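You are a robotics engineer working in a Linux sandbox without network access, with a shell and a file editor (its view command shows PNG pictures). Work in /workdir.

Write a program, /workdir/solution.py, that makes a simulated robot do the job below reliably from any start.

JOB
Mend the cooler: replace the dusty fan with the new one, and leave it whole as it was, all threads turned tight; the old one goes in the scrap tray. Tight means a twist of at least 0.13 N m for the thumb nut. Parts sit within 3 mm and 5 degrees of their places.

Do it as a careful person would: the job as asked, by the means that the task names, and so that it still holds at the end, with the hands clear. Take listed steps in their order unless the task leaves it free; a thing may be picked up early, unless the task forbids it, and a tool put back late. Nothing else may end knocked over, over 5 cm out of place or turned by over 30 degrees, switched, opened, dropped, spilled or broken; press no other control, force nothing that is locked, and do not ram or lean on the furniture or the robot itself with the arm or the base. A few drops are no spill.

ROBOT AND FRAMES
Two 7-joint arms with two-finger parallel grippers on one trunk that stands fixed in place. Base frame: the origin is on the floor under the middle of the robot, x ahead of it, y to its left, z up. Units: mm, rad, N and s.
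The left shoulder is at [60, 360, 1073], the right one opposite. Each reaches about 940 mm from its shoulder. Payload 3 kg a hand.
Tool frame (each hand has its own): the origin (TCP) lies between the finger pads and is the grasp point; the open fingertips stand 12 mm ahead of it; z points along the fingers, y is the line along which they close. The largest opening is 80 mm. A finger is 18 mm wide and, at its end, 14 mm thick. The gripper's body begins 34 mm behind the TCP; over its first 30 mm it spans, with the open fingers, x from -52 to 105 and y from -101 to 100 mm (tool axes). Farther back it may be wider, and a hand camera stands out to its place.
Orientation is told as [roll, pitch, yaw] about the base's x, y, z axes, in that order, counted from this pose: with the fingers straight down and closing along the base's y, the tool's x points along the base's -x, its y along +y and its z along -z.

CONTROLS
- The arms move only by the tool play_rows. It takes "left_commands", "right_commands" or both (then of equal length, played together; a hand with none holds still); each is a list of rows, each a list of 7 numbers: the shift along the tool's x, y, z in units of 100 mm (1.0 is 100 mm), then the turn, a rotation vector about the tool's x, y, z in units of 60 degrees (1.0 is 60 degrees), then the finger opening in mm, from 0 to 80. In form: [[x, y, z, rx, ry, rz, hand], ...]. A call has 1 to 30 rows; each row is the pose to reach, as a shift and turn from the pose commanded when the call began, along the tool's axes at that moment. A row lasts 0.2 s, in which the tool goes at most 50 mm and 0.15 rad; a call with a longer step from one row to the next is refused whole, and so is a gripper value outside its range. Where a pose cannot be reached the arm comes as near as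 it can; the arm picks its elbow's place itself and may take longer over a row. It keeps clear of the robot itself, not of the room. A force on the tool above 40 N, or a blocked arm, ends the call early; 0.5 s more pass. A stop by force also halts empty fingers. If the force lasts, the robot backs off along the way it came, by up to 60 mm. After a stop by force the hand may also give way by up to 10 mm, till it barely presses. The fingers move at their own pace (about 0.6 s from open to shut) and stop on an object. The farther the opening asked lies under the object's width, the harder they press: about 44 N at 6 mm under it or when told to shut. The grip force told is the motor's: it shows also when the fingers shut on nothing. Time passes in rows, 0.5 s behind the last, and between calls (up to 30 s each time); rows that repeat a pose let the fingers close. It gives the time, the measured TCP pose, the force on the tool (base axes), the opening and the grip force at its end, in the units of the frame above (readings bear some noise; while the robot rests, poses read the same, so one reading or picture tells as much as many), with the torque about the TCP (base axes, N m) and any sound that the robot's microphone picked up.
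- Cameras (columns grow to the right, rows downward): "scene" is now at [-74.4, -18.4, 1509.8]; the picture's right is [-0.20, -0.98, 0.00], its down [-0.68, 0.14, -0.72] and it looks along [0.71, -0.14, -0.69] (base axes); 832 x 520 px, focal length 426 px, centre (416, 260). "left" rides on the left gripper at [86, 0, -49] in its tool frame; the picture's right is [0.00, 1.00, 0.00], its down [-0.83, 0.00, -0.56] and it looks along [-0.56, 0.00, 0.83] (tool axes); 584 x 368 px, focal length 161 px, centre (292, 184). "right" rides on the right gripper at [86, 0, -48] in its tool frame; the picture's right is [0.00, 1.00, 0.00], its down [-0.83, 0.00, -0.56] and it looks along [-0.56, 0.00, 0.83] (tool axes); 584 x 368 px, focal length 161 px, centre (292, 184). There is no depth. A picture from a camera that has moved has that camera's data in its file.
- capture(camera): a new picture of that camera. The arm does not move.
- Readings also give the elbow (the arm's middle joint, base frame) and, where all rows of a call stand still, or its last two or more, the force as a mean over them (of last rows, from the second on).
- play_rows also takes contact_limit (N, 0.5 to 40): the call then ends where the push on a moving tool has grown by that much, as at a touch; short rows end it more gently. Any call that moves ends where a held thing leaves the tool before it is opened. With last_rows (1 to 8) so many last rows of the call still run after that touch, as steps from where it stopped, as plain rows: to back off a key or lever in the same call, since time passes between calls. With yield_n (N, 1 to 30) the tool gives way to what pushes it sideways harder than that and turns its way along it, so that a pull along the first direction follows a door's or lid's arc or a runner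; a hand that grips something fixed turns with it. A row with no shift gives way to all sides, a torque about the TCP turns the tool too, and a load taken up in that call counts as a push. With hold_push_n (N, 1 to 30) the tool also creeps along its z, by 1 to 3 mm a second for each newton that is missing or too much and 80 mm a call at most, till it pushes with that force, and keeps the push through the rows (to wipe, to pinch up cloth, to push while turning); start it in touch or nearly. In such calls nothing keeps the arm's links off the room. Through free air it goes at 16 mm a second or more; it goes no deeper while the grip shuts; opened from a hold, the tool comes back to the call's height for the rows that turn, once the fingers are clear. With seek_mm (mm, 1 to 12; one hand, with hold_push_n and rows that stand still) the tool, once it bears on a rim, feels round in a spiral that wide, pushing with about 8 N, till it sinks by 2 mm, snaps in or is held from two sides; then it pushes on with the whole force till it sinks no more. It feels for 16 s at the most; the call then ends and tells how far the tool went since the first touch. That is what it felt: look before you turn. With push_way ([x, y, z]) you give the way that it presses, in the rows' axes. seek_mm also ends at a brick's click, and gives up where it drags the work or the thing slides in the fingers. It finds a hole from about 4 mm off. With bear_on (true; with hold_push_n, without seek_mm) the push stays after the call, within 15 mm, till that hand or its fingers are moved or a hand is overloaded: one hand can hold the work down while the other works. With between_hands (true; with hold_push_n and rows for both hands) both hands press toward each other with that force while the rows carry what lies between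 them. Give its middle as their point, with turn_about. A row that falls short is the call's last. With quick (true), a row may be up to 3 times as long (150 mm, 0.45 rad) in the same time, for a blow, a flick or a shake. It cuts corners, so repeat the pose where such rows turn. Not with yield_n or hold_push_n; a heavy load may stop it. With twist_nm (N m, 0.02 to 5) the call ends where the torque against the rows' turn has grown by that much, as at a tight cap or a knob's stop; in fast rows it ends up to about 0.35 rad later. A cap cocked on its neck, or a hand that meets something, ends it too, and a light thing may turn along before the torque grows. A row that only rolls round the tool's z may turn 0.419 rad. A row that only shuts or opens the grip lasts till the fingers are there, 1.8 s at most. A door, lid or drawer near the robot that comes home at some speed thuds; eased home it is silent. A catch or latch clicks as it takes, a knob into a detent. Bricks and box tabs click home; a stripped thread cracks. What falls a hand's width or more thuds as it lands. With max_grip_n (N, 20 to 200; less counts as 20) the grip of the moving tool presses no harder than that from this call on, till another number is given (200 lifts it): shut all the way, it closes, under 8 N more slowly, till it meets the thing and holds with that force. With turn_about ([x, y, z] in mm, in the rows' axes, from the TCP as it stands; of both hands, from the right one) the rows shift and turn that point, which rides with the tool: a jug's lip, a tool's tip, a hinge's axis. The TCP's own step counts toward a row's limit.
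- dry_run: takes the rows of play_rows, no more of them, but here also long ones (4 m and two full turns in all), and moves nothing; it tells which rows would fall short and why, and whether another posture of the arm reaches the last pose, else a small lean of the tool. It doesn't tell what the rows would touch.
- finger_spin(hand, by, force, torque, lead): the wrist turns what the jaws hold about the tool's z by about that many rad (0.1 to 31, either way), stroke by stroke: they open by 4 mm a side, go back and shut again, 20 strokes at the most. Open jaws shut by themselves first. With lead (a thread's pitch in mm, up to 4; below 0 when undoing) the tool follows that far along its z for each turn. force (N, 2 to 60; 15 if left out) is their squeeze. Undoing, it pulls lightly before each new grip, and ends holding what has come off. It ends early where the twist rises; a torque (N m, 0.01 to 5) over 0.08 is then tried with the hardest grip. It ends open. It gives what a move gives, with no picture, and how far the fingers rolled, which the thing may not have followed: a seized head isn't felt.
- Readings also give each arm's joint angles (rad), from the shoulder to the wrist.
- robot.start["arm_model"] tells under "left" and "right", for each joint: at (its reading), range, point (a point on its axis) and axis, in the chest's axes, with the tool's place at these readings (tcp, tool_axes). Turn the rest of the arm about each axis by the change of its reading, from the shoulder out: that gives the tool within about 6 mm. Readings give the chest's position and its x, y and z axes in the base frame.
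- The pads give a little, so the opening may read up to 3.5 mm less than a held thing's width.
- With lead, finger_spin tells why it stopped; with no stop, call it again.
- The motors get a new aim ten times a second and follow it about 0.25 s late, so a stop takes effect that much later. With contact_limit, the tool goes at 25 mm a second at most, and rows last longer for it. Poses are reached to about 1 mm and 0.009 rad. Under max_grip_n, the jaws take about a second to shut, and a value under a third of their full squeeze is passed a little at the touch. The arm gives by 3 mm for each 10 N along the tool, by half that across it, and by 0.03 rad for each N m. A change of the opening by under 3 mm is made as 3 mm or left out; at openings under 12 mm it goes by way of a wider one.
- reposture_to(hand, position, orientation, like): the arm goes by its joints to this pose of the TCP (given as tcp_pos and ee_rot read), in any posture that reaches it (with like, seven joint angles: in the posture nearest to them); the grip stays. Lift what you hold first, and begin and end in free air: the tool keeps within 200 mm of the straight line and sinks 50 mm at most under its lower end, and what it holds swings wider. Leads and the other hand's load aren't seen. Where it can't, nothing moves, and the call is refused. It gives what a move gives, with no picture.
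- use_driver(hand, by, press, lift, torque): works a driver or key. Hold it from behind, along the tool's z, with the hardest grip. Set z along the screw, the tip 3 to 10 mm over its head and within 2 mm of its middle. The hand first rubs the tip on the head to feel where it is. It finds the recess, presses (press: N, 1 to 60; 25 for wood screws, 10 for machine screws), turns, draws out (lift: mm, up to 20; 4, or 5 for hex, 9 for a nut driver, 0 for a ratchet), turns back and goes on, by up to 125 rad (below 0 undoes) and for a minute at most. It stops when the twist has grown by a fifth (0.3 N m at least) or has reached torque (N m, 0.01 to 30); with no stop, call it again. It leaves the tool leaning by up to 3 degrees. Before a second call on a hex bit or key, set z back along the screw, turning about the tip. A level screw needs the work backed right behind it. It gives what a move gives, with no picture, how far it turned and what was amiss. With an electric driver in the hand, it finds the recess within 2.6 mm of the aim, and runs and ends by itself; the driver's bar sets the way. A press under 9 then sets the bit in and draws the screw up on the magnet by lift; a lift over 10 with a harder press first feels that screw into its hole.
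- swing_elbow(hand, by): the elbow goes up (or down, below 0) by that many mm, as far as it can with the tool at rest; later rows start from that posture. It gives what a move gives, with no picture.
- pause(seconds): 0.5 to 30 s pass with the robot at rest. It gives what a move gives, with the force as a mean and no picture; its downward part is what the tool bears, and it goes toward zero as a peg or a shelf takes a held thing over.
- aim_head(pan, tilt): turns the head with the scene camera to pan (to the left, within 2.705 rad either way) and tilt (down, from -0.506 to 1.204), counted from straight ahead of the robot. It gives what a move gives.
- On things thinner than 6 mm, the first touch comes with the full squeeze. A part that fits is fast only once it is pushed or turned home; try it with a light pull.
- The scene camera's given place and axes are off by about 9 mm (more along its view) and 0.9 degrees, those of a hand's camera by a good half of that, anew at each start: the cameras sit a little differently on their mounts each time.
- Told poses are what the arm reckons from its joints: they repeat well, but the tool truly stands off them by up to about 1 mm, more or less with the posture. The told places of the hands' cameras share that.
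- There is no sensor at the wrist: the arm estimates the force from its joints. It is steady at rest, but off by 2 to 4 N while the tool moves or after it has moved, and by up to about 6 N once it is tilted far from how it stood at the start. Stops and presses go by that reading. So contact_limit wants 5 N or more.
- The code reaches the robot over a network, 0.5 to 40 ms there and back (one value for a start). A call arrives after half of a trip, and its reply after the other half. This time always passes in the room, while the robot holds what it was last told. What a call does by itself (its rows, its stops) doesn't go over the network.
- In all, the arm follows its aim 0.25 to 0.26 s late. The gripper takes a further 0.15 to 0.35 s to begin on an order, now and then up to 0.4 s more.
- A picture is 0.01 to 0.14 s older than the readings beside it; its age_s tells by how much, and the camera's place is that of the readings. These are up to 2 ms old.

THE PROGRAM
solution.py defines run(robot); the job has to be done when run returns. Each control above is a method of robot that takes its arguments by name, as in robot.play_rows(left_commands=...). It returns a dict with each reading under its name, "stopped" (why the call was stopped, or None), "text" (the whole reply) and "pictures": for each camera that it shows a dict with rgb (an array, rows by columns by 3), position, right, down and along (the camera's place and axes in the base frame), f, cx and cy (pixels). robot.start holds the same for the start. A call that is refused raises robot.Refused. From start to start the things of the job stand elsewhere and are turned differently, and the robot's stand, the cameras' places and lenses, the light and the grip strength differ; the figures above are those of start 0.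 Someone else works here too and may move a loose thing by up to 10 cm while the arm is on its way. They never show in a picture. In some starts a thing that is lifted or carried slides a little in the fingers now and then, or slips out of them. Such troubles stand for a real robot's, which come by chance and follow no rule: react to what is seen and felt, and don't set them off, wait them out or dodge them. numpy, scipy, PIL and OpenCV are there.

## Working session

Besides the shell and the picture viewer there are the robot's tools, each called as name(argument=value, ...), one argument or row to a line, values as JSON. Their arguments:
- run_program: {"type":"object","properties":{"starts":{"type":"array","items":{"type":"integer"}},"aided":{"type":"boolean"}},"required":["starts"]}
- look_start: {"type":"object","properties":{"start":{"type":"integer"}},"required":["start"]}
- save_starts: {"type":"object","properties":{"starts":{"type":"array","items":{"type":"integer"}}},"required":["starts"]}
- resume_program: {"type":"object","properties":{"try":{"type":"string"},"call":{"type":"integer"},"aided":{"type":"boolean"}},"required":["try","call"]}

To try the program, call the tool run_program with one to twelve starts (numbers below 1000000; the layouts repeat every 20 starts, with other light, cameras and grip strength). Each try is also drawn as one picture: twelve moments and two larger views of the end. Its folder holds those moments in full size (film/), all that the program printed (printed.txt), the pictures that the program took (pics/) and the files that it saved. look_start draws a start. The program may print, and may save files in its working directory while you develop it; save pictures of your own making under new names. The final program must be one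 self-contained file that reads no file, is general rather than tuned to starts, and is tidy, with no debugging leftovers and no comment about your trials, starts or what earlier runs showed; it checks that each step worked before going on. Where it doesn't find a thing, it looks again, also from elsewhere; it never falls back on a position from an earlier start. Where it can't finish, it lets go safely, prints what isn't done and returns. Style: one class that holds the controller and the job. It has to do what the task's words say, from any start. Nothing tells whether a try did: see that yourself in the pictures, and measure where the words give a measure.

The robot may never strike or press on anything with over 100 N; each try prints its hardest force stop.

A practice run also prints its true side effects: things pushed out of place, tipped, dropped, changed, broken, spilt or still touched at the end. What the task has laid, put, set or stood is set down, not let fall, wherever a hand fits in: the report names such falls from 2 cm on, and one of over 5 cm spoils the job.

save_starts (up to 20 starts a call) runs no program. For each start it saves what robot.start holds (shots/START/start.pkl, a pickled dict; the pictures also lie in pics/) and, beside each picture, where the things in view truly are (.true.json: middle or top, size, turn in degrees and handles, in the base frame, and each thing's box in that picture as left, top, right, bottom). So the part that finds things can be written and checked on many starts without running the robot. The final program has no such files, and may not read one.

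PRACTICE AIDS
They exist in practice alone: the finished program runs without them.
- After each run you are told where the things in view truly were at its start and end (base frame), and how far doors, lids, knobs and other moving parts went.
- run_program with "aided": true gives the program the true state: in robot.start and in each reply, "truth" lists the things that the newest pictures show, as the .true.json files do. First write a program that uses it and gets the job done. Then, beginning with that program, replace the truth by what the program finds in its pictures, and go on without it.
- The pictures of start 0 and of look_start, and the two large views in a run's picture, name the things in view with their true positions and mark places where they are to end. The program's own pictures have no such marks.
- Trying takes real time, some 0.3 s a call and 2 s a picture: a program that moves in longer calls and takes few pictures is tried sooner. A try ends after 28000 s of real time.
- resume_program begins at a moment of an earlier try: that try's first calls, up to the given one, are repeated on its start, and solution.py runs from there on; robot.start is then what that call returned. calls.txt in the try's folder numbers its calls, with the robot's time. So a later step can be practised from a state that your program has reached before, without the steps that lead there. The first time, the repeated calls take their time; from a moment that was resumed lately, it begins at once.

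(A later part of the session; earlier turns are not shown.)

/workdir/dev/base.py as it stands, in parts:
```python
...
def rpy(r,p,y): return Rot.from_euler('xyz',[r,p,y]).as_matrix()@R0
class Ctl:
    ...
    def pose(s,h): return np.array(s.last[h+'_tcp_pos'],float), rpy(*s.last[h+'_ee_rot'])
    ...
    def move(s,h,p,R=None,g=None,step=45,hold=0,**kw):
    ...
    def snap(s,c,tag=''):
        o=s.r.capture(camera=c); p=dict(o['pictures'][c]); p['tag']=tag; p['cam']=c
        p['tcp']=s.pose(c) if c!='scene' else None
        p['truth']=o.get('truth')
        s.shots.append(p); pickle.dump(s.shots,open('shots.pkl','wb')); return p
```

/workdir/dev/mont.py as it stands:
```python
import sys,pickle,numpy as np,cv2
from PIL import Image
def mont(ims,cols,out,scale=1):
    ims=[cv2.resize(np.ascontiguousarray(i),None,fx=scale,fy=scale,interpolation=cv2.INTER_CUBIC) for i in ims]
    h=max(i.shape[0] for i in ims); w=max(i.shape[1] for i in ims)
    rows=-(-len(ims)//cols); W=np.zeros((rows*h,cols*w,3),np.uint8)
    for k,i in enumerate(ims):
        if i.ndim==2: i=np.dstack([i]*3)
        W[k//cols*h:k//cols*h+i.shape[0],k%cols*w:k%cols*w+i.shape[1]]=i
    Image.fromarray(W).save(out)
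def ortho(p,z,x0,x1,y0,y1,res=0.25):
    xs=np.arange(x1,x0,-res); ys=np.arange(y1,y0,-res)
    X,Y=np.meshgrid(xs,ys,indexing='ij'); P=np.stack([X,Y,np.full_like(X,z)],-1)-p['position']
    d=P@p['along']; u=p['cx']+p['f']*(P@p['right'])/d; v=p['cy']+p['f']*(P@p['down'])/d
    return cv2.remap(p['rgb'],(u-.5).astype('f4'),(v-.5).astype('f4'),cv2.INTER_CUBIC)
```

View /workdir/v/a.png

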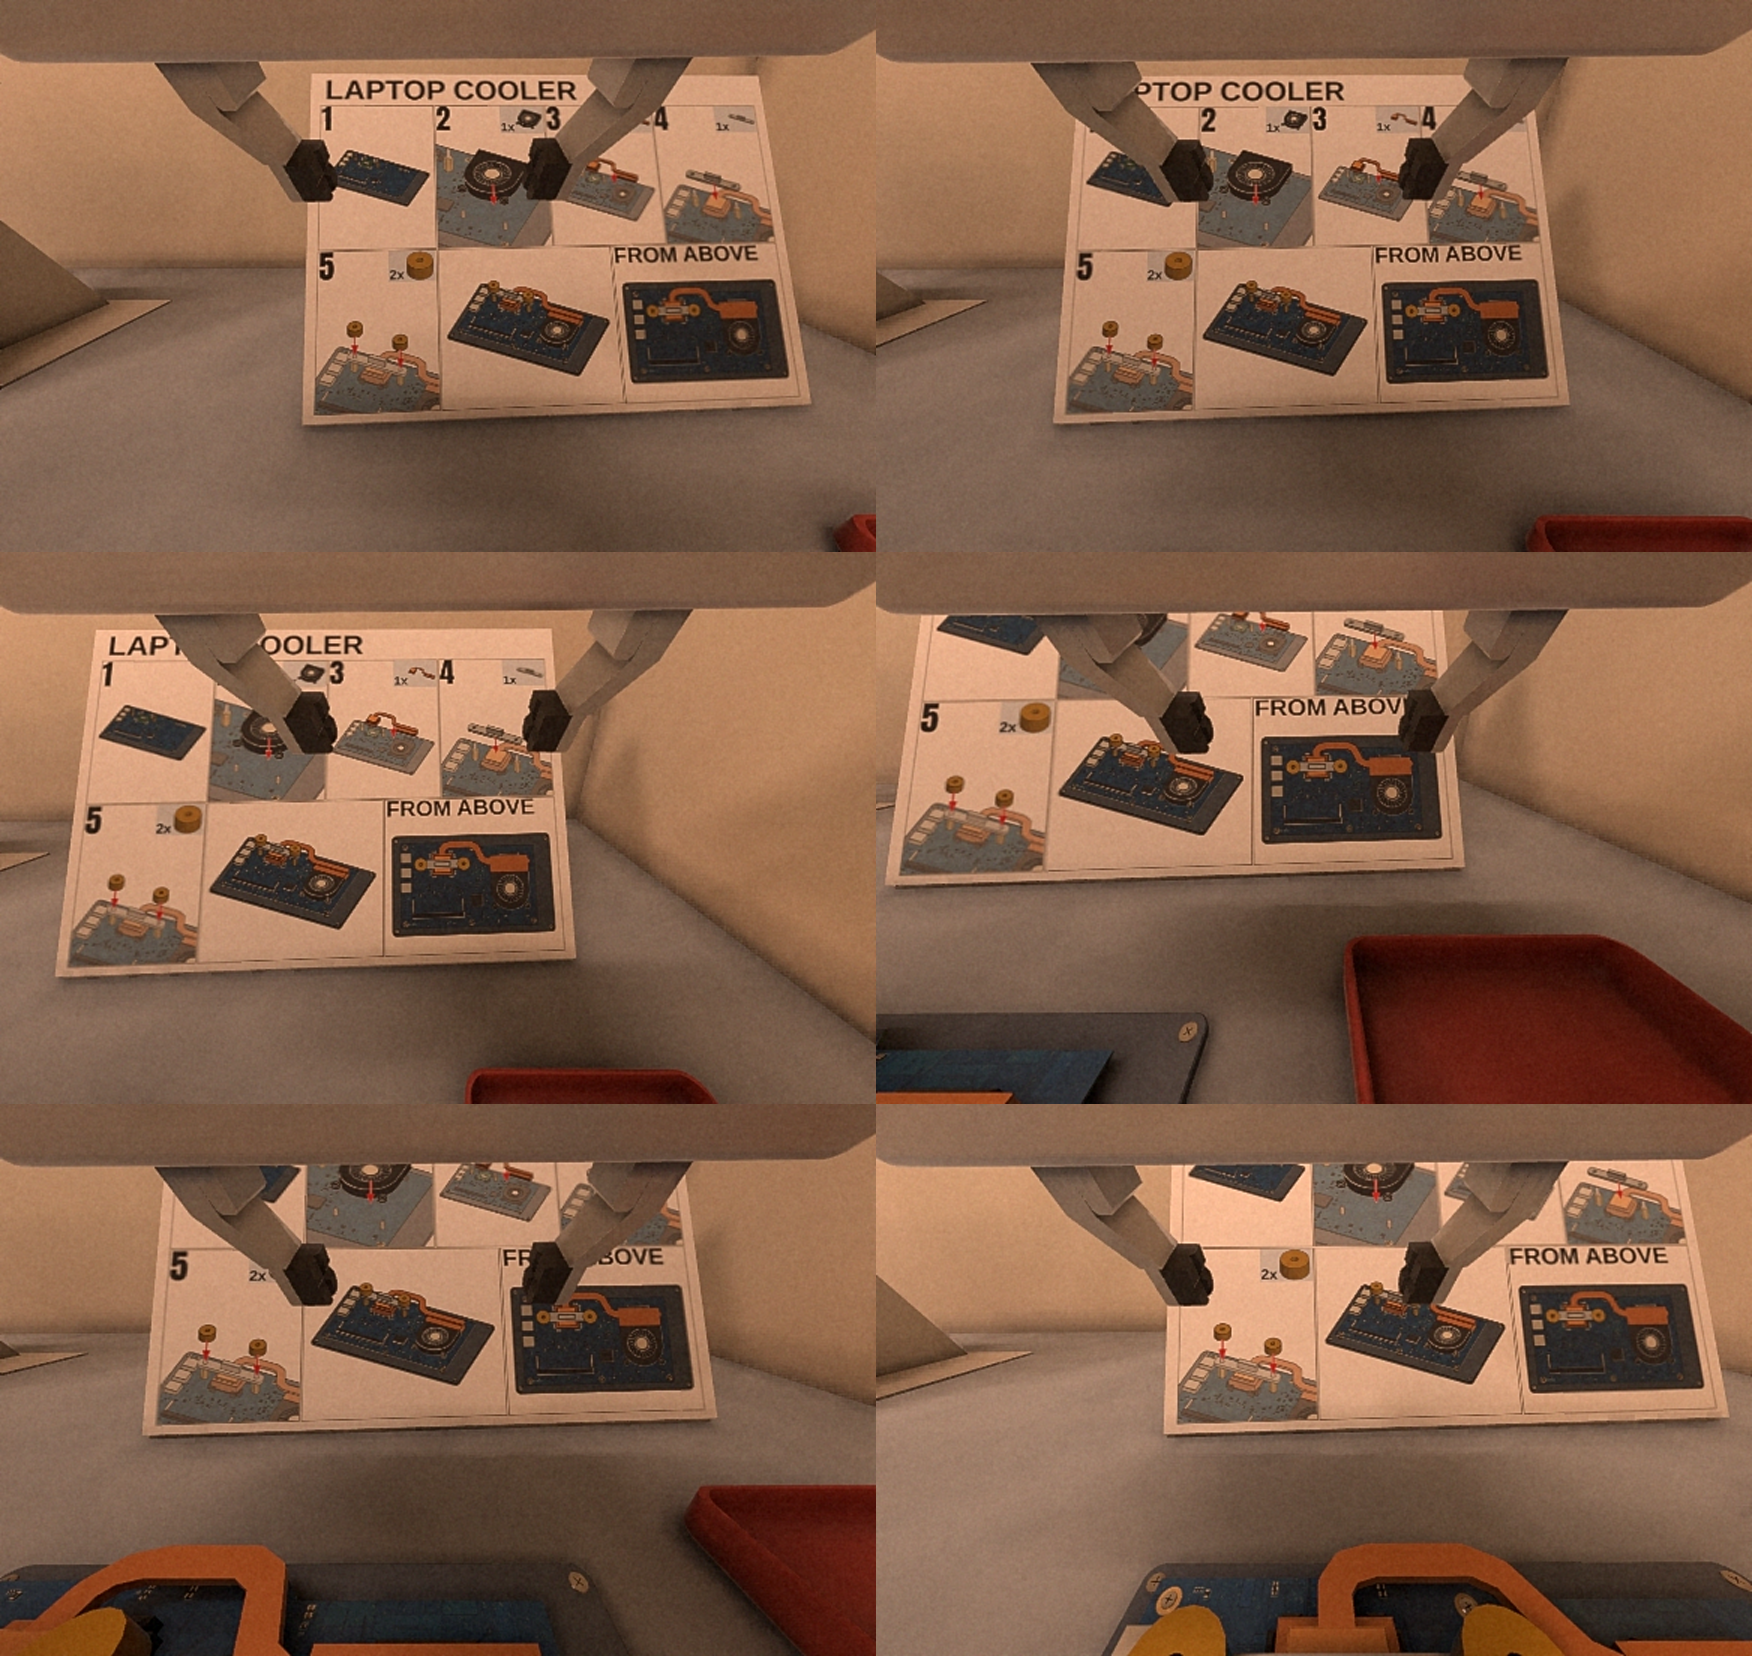

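View /workdir/v/b.png

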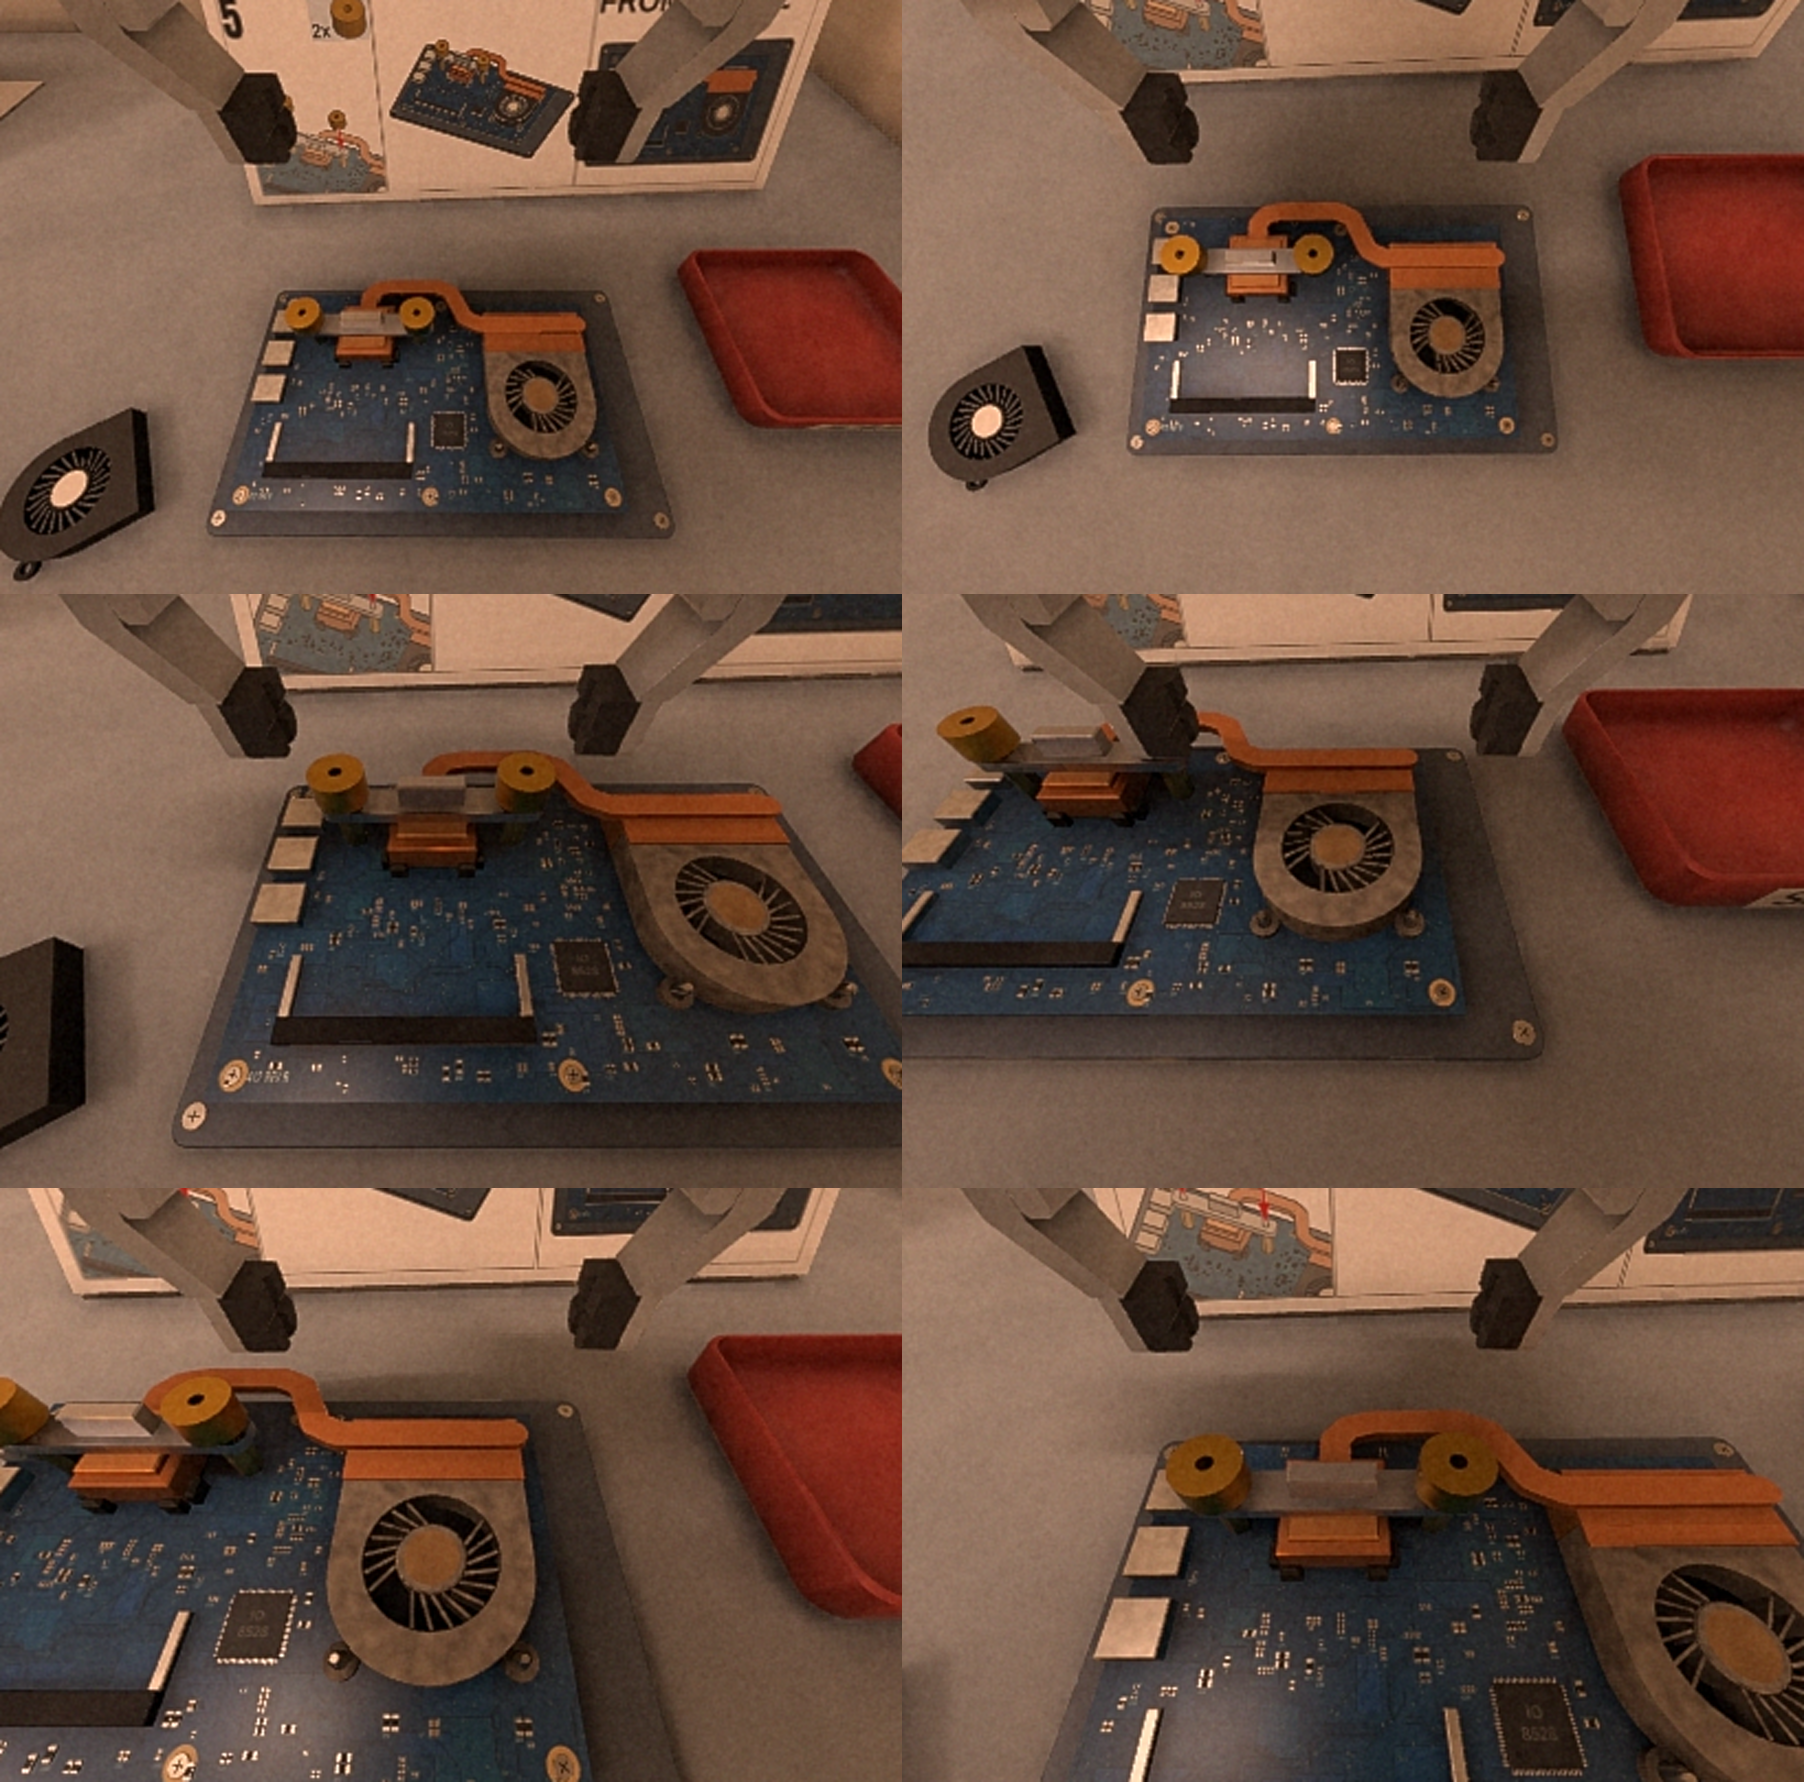

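View /workdir/v/c.png

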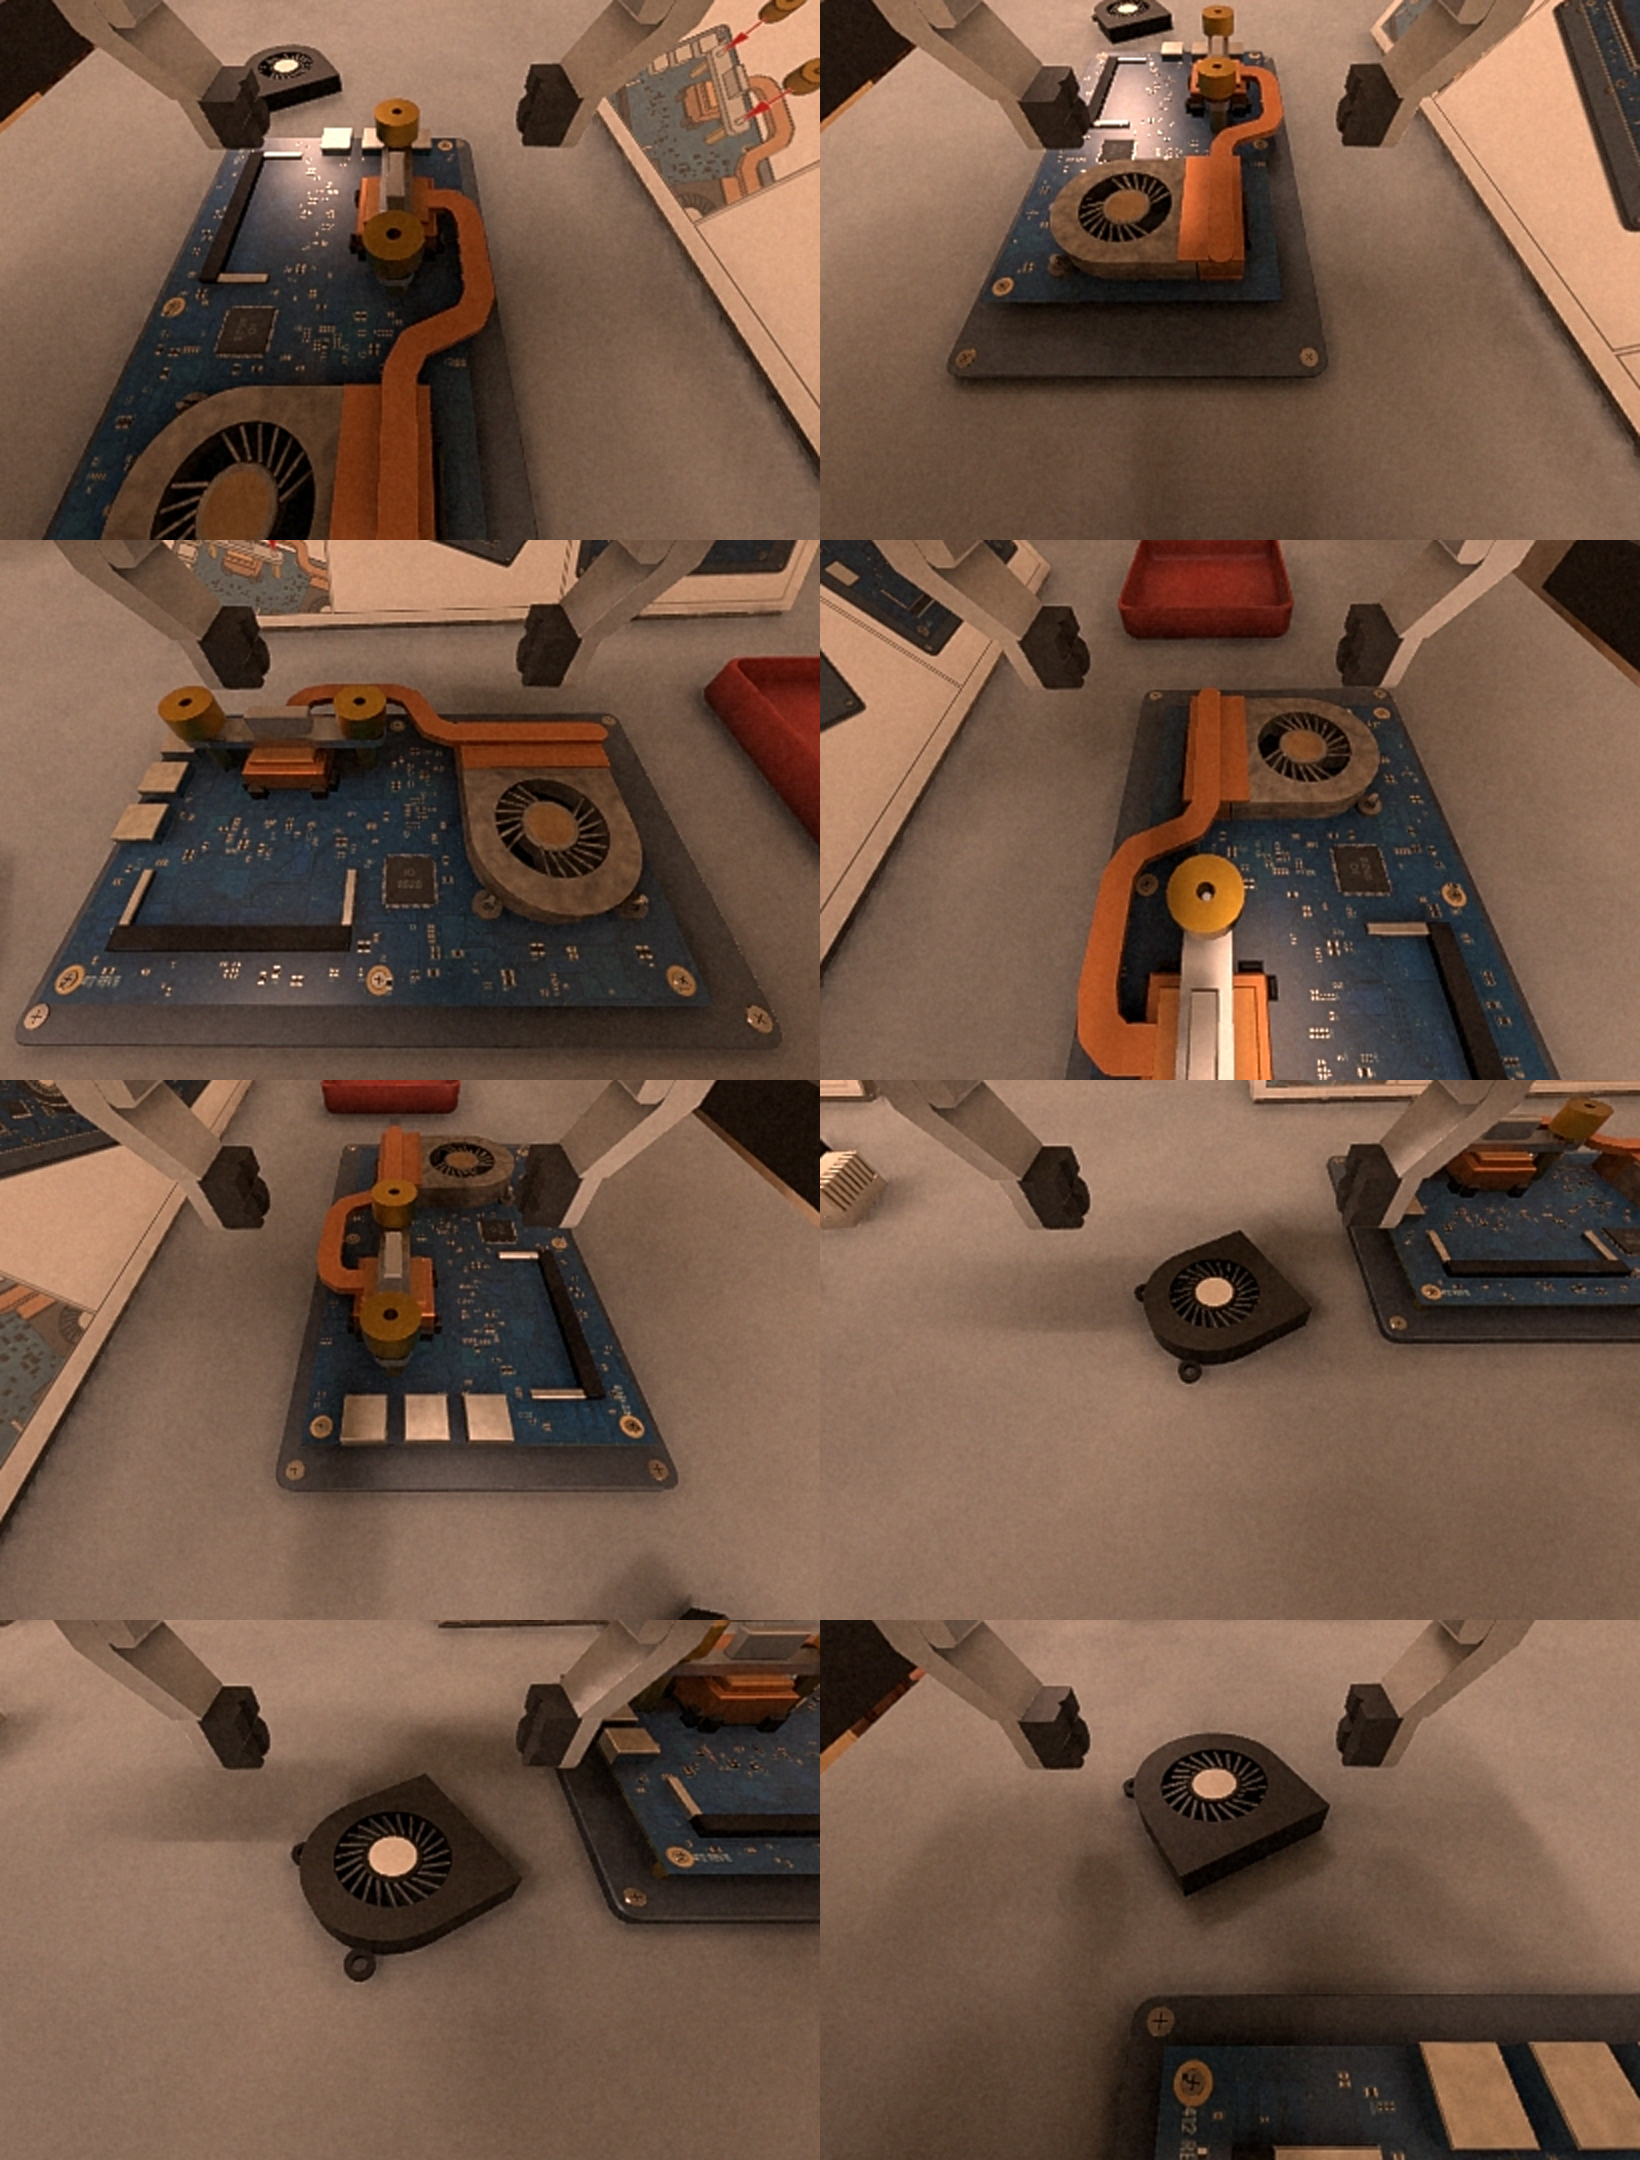

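```bash
cd /workdir; cat >> dev/mont.py <<'EOF'
def grid(im,x0,x1,y0,y1,res,step=10):
    im=im.copy()
    for x in range(int(np.ceil(x0/step))*step,int(x1)+1,step):
        r=int(round((x1-x)/res)); 
        if 0<=r<im.shape[0]: im[r,::4]=(0,255,0); cv2.putText(im,str(x),(2,r-2),0,0.4,(255,255,0),1)
    for y in range(int(np.ceil(y0/step))*step,int(y1)+1,step):
        c=int(round((y1-y)/res)); 
        if 0<=c<im.shape[1]: im[::4,c]=(0,255,0); cv2.putText(im,str(y),(c+1,10),0,0.35,(255,255,0),1)
    return im
def bright(im,g=0.7):
    im=im.astype('f4'); m=im.reshape(-1,3).mean(0); im=im*(m.mean()/m)**0.7
    return (255*np.clip(im/255,0,1)**g).astype('u1')
EOF
python3 -c "
import sys; sys.path.insert(0,'dev')
from mont import *
S=pickle.load(open('runs/002_start1/shots.pkl','rb'))
b=(440,590,-230,-10)
mont([grid(bright(ortho(S[8],z,*b,0.2)),*b,0.2) for z in (754,770)],1,'v/a.png')
"
```

```text
(no output)
```

View /workdir/v/a.png

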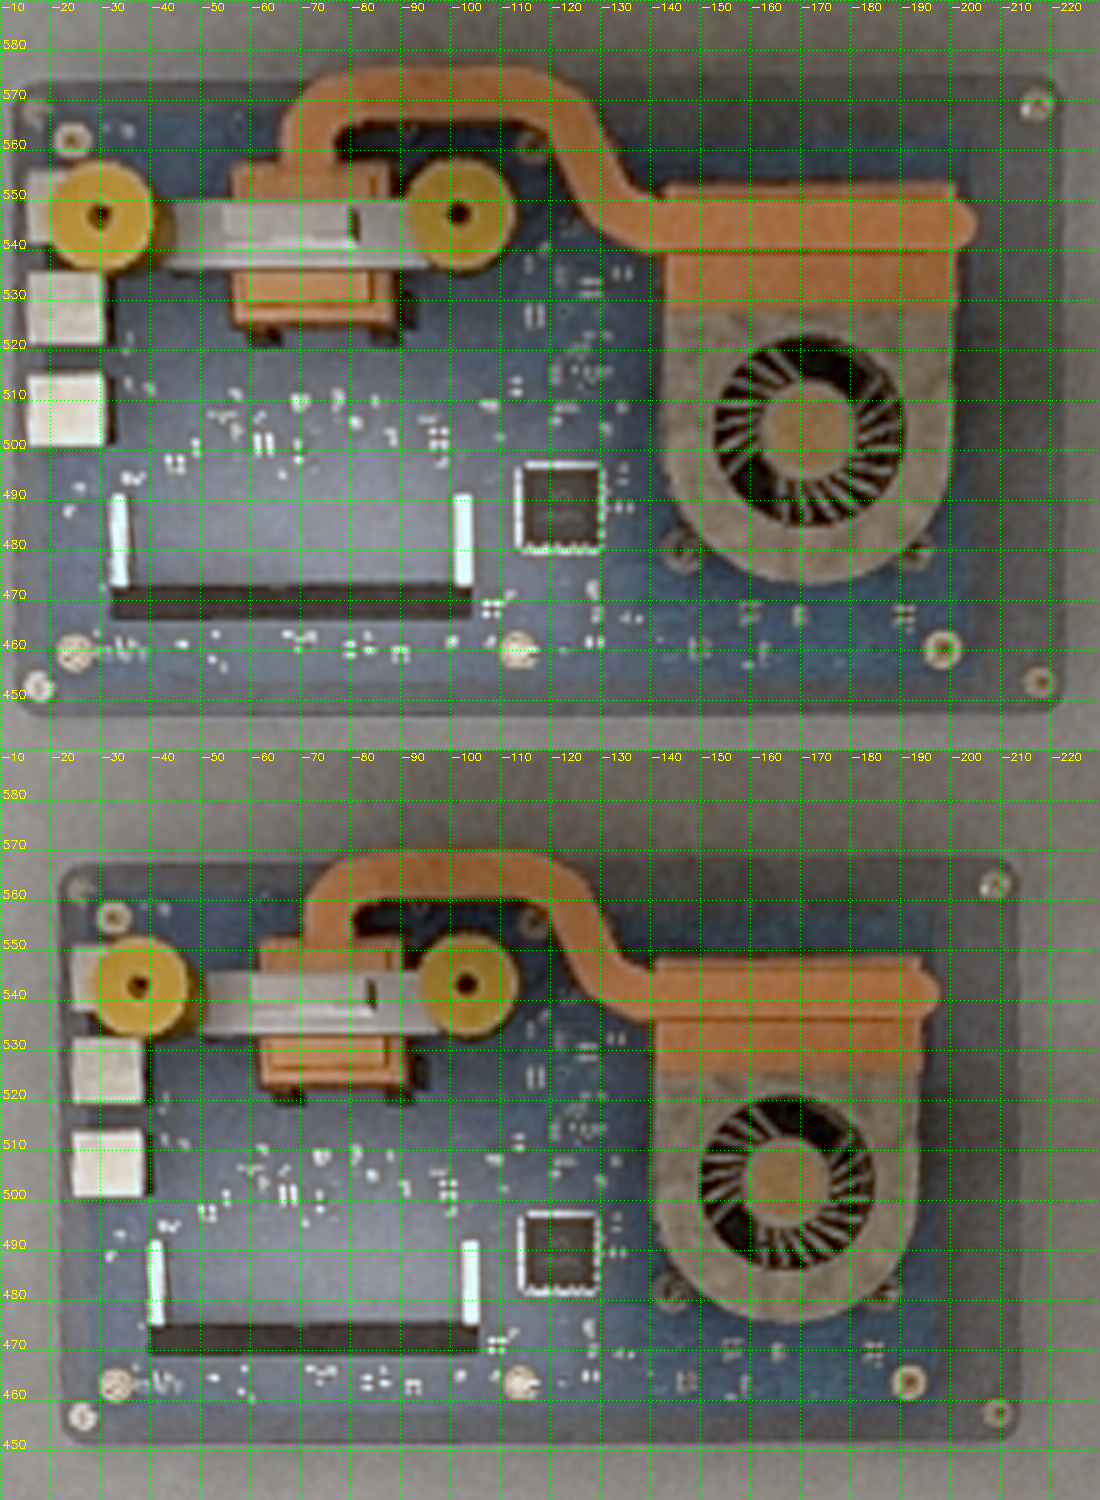

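```bash
cd /workdir; cat >> dev/base.py <<'EOF'
    def show(s,o=None,h='right'):
        o=o or s.last
        print('   ',o[h+'_tcp_pos'],o[h+'_ee_rot'],'F',o[h+'_wrist_force'],'M',o[h+'_moment'],'w',o[h+'_width'],o[h+'_finger_force'],'stop',o['stopped'],'t',o['time_s'])
        known=('time_s','left_','right_','chest','head','right joints','left joints')
        for l in o['text'].split('\n'):
            if not l.startswith(known): print('    TEXT',l)
    def tr(s,p,names=('nut','bar','pipe','fan')):
        print('    TRUTH',[(t['name'][:9],t['centre'],t['yaw'],t['tilt']) for t in (p['truth'] if isinstance(p['truth'],list) else p['truth']['things']) if any(n in t['name'] for n in names)])
    def spin(s,h='right',**kw):
        s.last=s.r.finger_spin(hand=h,**kw); print('spin',kw); s.show(h=h); s.cmd[h]=s.pose(h); s.grip[h]=s.last[h+'_width']
EOF
cat dev/base.py > solution.py; cat >> solution.py <<'EOF'
def run(robot):
    c=Ctl(robot); H='right'
    c.move('left',[400,350,1080],rpy(0,0,0))
    c.move(H,[540,-48,900],rpy(0,0,-1.57+0.75),g=30)
    c.move(H,[540,-48,810]); c.snap(H)
    c.move(H,[540,-48,789],hold=2); c.tr(c.snap(H))
    for k in range(3):
        c.spin(by=-1.4,lead=-0.7,force=30); c.tr(c.snap(H))
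    for k in range(3):
        c.spin(by=-6.28,lead=-0.7,force=15); c.tr(c.snap(H))
    c.spin(by=-31,lead=-0.7,force=15); c.tr(c.snap(H))
EOF
```

```text
(no output)
```

run_program(
  starts=[1],
  aided=true,
)

```text
start 1: the program ran to its end; ended at 60 s after 20 calls; force stops 0; side effects: none; picture: runs/003_start1/film.png
truly, at the start (base frame, mm): new fan middle [463.0, 60.0, 746.0], turned -150.0 degrees; copper heat pipe middle [548.0, -131.0, 762.0], turned -90.0 degrees; clamp bar middle [540.0, -78.0, 777.0], turned -90.0 degrees; thumb nut middle [540.0, -48.0, 781.0], turned -90.0 degrees; thumb nut middle [540.0, -108.0, 781.0], turned -90.0 degrees; dusty fan middle [504.0, -172.0, 760.0], turned -90.0 degrees; scrap tray top [547.0, -345.0, 744.0], turned -90.0 degrees; scrap tray middle [547.0, -345.0, 751.0], turned -90.0 degrees; leaflet middle [766.0, -172.0, 873.0], turned -88.0 degrees; rubber foot middle [407.0, 265.0, 746.0], turned -95.0 degrees; rubber foot middle [467.0, 265.0, 746.0], turned -81.0 degrees; plug block middle [537.0, 265.0, 750.0], turned -82.0 degrees; battery cover middle [487.0, 345.0, 750.0], turned 2.0 degrees
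truly, at the end (base frame, mm): new fan middle [463.0, 60.0, 746.0], turned -150.0 degrees; copper heat pipe middle [548.0, -131.0, 762.0], turned -90.0 degrees; clamp bar middle [540.0, -78.0, 777.0], turned -91.0 degrees; thumb nut middle [540.0, -48.0, 781.0], turned -52.0 degrees; thumb nut middle [540.0, -108.0, 781.0], turned -90.0 degrees; dusty fan middle [504.0, -172.0, 760.0], turned -90.0 degrees; scrap tray top [547.0, -345.0, 744.0], turned -90.0 degrees; leaflet middle [766.0, -172.0, 873.0], turned -88.0 degrees; scrap tray middle [547.0, -345.0, 751.0], turned -90.0 degrees; plug block middle [537.0, 265.0, 750.0], turned -82.0 degrees; rubber foot middle [467.0, 265.0, 746.0], turned -81.0 degrees; rubber foot middle [407.0, 265.0, 746.0], turned -95.0 degrees; battery cover middle [487.0, 345.0, 750.0], turned 2.0 degrees; battery cell middle [395.0, 450.0, 753.0], turned -180.0 degrees; protection board middle [442.0, 550.0, 753.0], turned -90.0 degrees; cell holder middle [403.0, 550.0, 745.0], turned -90.0 degrees
.0], -52.0, 0), ('thumb nut', [540.0, -108.0, 781.0], -90.0, 0), ('dusty fan', [504.0, -172.0, 760.0], -90.0, 0)]
spin {'by': -6.28, 'lead': -0.7, 'force': 15}
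    [514.8, -42.7, 786.8] [0.002, 0.016, -0.733] F [1.2, -0.8, 0.2] M [0.01, 0.32, 0.05] w 0.0 33.7 stop the jaws are shut, and hold nothing t 53.9
    TEXT fingers rolled: 0.0
    TEXT strokes: 0
    TEXT stopped: the jaws are shut, and hold nothing
    TRUTH [('new fan', [463.0, 60.0, 746.0], -150.0, 0), ('copper he', [548.0, -131.0, 762.0], -90.0, 0), ('clamp bar', [540.0, -78.0, 777.0], -91.0, 0), ('thumb nut', [540.0, -48.0, 781.0], -52.0, 0), ('thumb nut', [540.0, -108.0, 781.0], -90.0, 0), ('dusty fan', [504.0, -172.0, 760.0], -90.0, 0)]
spin {'by': -6.28, 'lead': -0.7, 'force': 15}
    [514.8, -42.7, 786.8] [0.002, 0.016, -0.733] F [1.2, -0.8, 0.3] M [0.01, 0.32, 0.06] w 0.0 33.6 stop the jaws are shut, and hold nothing t 55.9
    TEXT fingers rolled: 0.0
    TEXT strokes: 0
    TEXT stopped: the jaws are shut, and hold nothing
    TRUTH [('new fan', [463.0, 60.0, 746.0], -150.0, 0), ('copper he', [548.0, -131.0, 762.0], -90.0, 0), ('clamp bar', [540.0, -78.0, 777.0], -91.0, 0), ('thumb nut', [540.0, -48.0, 781.0], -52.0, 0), ('thumb nut', [540.0, -108.0, 781.0], -90.0, 0), ('dusty fan', [504.0, -172.0, 760.0], -90.0, 0)]
spin {'by': -6.28, 'lead': -0.7, 'force': 15}
    [514.8, -42.7, 786.8] [0.002, 0.016, -0.733] F [1.2, -0.8, 0.2] M [0.01, 0.33, 0.05] w 0.0 33.8 stop the jaws are shut, and hold nothing t 57.9
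    TEXT fingers rolled: 0.0
    TEXT strokes: 0
    TEXT stopped: the jaws are shut, and hold nothing
    TRUTH [('new fan', [463.0, 60.0, 746.0], -150.0, 0), ('copper he', [548.0, -131.0, 762.0], -90.0, 0), ('clamp bar', [540.0, -78.0, 777.0], -91.0, 0), ('thumb nut', [540.0, -48.0, 781.0], -52.0, 0), ('thumb nut', [540.0, -108.0, 781.0], -90.0, 0), ('dusty fan', [504.0, -172.0, 760.0], -90.0, 0)]
spin {'by': -31, 'lead': -0.7, 'force': 15}
    [514.8, -42.7, 786.8] [0.002, 0.016, -0.733] F [1.1, -0.8, 0.2] M [0.01, 0.33, 0.05] w 0.0 34.2 stop the jaws are shut, and hold nothing t 60.0
    TEXT fingers rolled: 0.0
    TEXT strokes: 0
    TEXT stopped: the jaws are shut, and hold nothing
    TRUTH [('new fan', [463.0, 60.0, 746.0], -150.0, 0), ('copper he', [548.0, -131.0, 762.0], -90.0, 0), ('clamp bar', [540.0, -78.0, 777.0], -91.0, 0), ('thumb nut', [540.0, -48.0, 781.0], -52.0, 0), ('thumb nut', [540.0, -108.0, 781.0], -90.0, 0), ('dusty fan', [504.0, -172.0, 760.0], -90.0, 0)]
```

```bash
cd /workdir; cut -c1-260 runs/003_start1/printed.txt | head -30; python3 -c "
import sys; sys.path.insert(0,'dev')
from mont import *
S=pickle.load(open('runs/003_start1/shots.pkl','rb'))
mont([bright(s['rgb'][::-1,::-1][20:200,192:392]) for s in S[0:6]],3,'v/a.png',2.5)
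"
```

```text
move left [ 400  350 1080] -> [399.9, 350.3, 1080.1] [-0.005, 0.002, 0.0] F [-2.1, 0.5, 0.4] M [-0.05, -0.36, -0.19] w 79.9 0.0 stop None t 1.9 []
move right [540 -48 900] -> [539.4, -47.6, 899.8] [-0.002, 0.002, -0.82] F [-1.1, -0.1, 1.6] M [-0.03, -0.05, -0.08] w 30.2 0.1 stop None t 4.5 []
move right [540 -48 810] -> [540.2, -47.7, 810.9] [-0.002, 0.002, -0.82] F [0.0, 0.2, 1.3] M [-0.08, 0.19, 0.01] w 30.2 0.0 stop None t 5.4 []
move right [540 -48 789] -> [539.5, -48.1, 789.2] [-0.002, 0.002, -0.82] F [-0.4, 0.7, 0.9] M [-0.1, 0.2, -0.04] w 30.2 0.1 stop None t 6.5 []
    TRUTH [('new fan', [463.0, 60.0, 746.0], -150.0, 0), ('copper he', [548.0, -131.0, 762.0], -90.0, 0), ('clamp bar', [540.0, -78.0, 777.0], -90.0, 0), ('thumb nut', [540.0, -48.0, 781.0], -90.0, 0), ('thumb nut', [540.0, -108.0, 781.0], -90.0, 0), ('dusty f
spin {'by': -1.4, 'lead': -0.7, 'force': 30}
    [514.8, -42.7, 786.8] [0.002, 0.016, -0.733] F [1.1, -0.8, 0.3] M [0.0, 0.32, 0.06] w 0.0 33.8 stop the grip shut on nothing t 47.7
    TEXT fingers rolled: -0.977
    TEXT strokes: 2
    TEXT stopped: the grip shut on nothing
    TRUTH [('new fan', [463.0, 60.0, 746.0], -150.0, 0), ('copper he', [548.0, -131.0, 762.0], -90.0, 0), ('clamp bar', [540.0, -78.0, 777.0], -91.0, 0), ('thumb nut', [540.0, -48.0, 781.0], -52.0, 0), ('thumb nut', [540.0, -108.0, 781.0], -90.0, 0), ('dusty f
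spin {'by': -1.4, 'lead': -0.7, 'force': 30}
    [514.8, -42.7, 786.8] [0.002, 0.016, -0.733] F [1.2, -0.8, 0.2] M [0.01, 0.33, 0.05] w 0.0 33.4 stop the jaws are shut, and hold nothing t 49.8
    TEXT fingers rolled: 0.0
    TEXT strokes: 0
    TEXT stopped: the jaws are shut, and hold nothing
    TRUTH [('new fan', [463.0, 60.0, 746.0], -150.0, 0), ('copper he', [548.0, -131.0, 762.0], -90.0, 0), ('clamp bar', [540.0, -78.0, 777.0], -91.0, 0), ('thumb nut', [540.0, -48.0, 781.0], -52.0, 0), ('thumb nut', [540.0, -108.0, 781.0], -90.0, 0), ('dusty f
spin {'by': -1.4, 'lead': -0.7, 'force': 30}
    [514.8, -42.7, 786.8] [0.002, 0.016, -0.733] F [1.1, -0.8, 0.2] M [0.01, 0.33, 0.06] w 0.0 34.2 stop the jaws are shut, and hold nothing t 51.8
    TEXT fingers rolled: 0.0
    TEXT strokes: 0
    TEXT stopped: the jaws are shut, and hold nothing
    TRUTH [('new fan', [463.0, 60.0, 746.0], -150.0, 0), ('copper he', [548.0, -131.0, 762.0], -90.0, 0), ('clamp bar', [540.0, -78.0, 777.0], -91.0, 0), ('thumb nut', [540.0, -48.0, 781.0], -52.0, 0), ('thumb nut', [540.0, -108.0, 781.0], -90.0, 0), ('dusty f
spin {'by': -6.28, 'lead': -0.7, 'force': 15}
    [514.8, -42.7, 786.8] [0.002, 0.016, -0.733] F [1.2, -0.8, 0.2] M [0.01, 0.32, 0.05] w 0.0 33.7 stop the jaws are shut, and hold nothing t 53.9
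    TEXT fingers rolled: 0.0
    TEXT strokes: 0
    TEXT stopped: the jaws are shut, and hold nothing
    TRUTH [('new fan', [463.0, 60.0, 746.0], -150.0, 0), ('copper he', [548.0, -131.0, 762.0], -90.0, 0), ('clamp bar', [540.0, -78.0, 777.0], -91.0, 0), ('thumb nut', [540.0, -48.0, 781.0], -52.0, 0), ('thumb nut', [540.0, -108.0, 781.0], -90.0, 0), ('dusty f
spin {'by': -6.28, 'lead': -0.7, 'force': 15}
```

View /workdir/v/a.png

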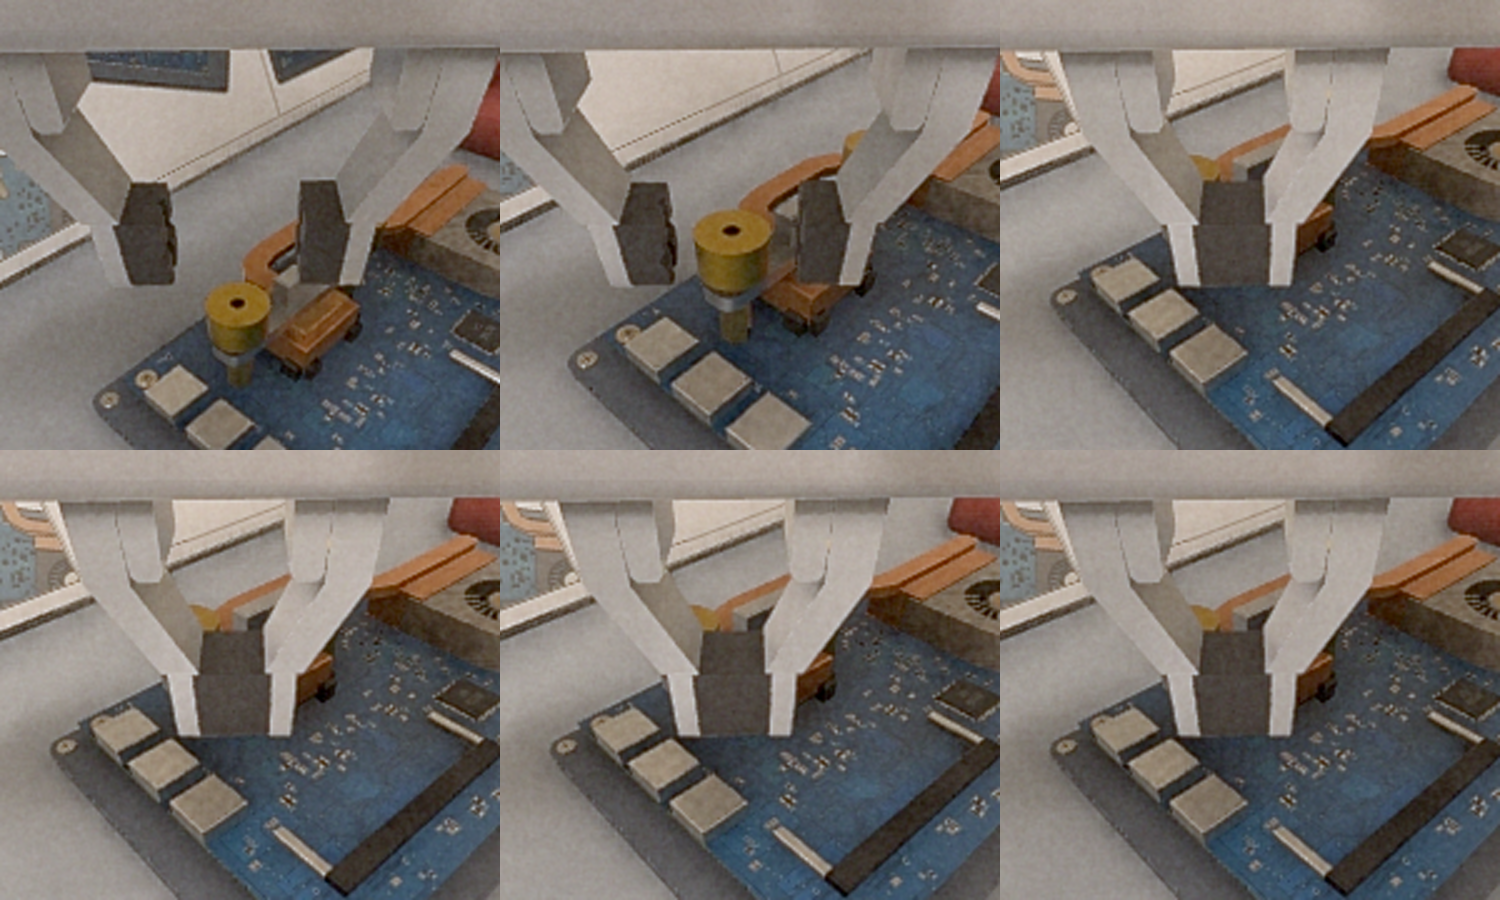

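```bash
cd /workdir; cat dev/base.py > solution.py; cat >> solution.py <<'EOF'
import time
def run(robot):
    c=Ctl(robot); H='right'
    c.move('left',[400,350,1080],rpy(0,0,0))
    a,b=-1.571-0.7,-1.571+0.7
    c.move(H,[540,-48,900],rpy(0,0,a),g=30)
    c.move(H,[540,-48,810]); c.snap(H)
    z=788
    c.move(H,[540,-48,z],hold=2); c.tr(c.snap(H))
    t0=time.time()
    for k in range(8):
        c.move(H,[540,-48,z],g=0,hold=2,max_grip_n=30); c.show()
        for q in (0.1,0.3,1):
            c.move(H,[540,-48,z+.15*q],rpy(0,0,a+(b-a)*q),hold=2); c.show()
            if k>1: continue
            c.tr(c.snap(H))
        z+=.15
        c.move(H,[540,-48,z],g=26,hold=0)
        c.move(H,[540,-48,z],rpy(0,0,a))
        if k%2: c.tr(c.snap(H))
        print('real',time.time()-t0)
    c.move(H,[540,-48,z],rpy(0,0,-1.571))
    c.spin(by=-0.5,lead=-0.7,force=15); c.tr(c.snap(H))
    c.move(H,[540,-48,z],rpy(0,0,a))
    c.spin(by=-1.4,lead=-0.7,force=15); c.tr(c.snap(H))
    print('real',time.time()-t0)
EOF
```

```text
(no output)
```

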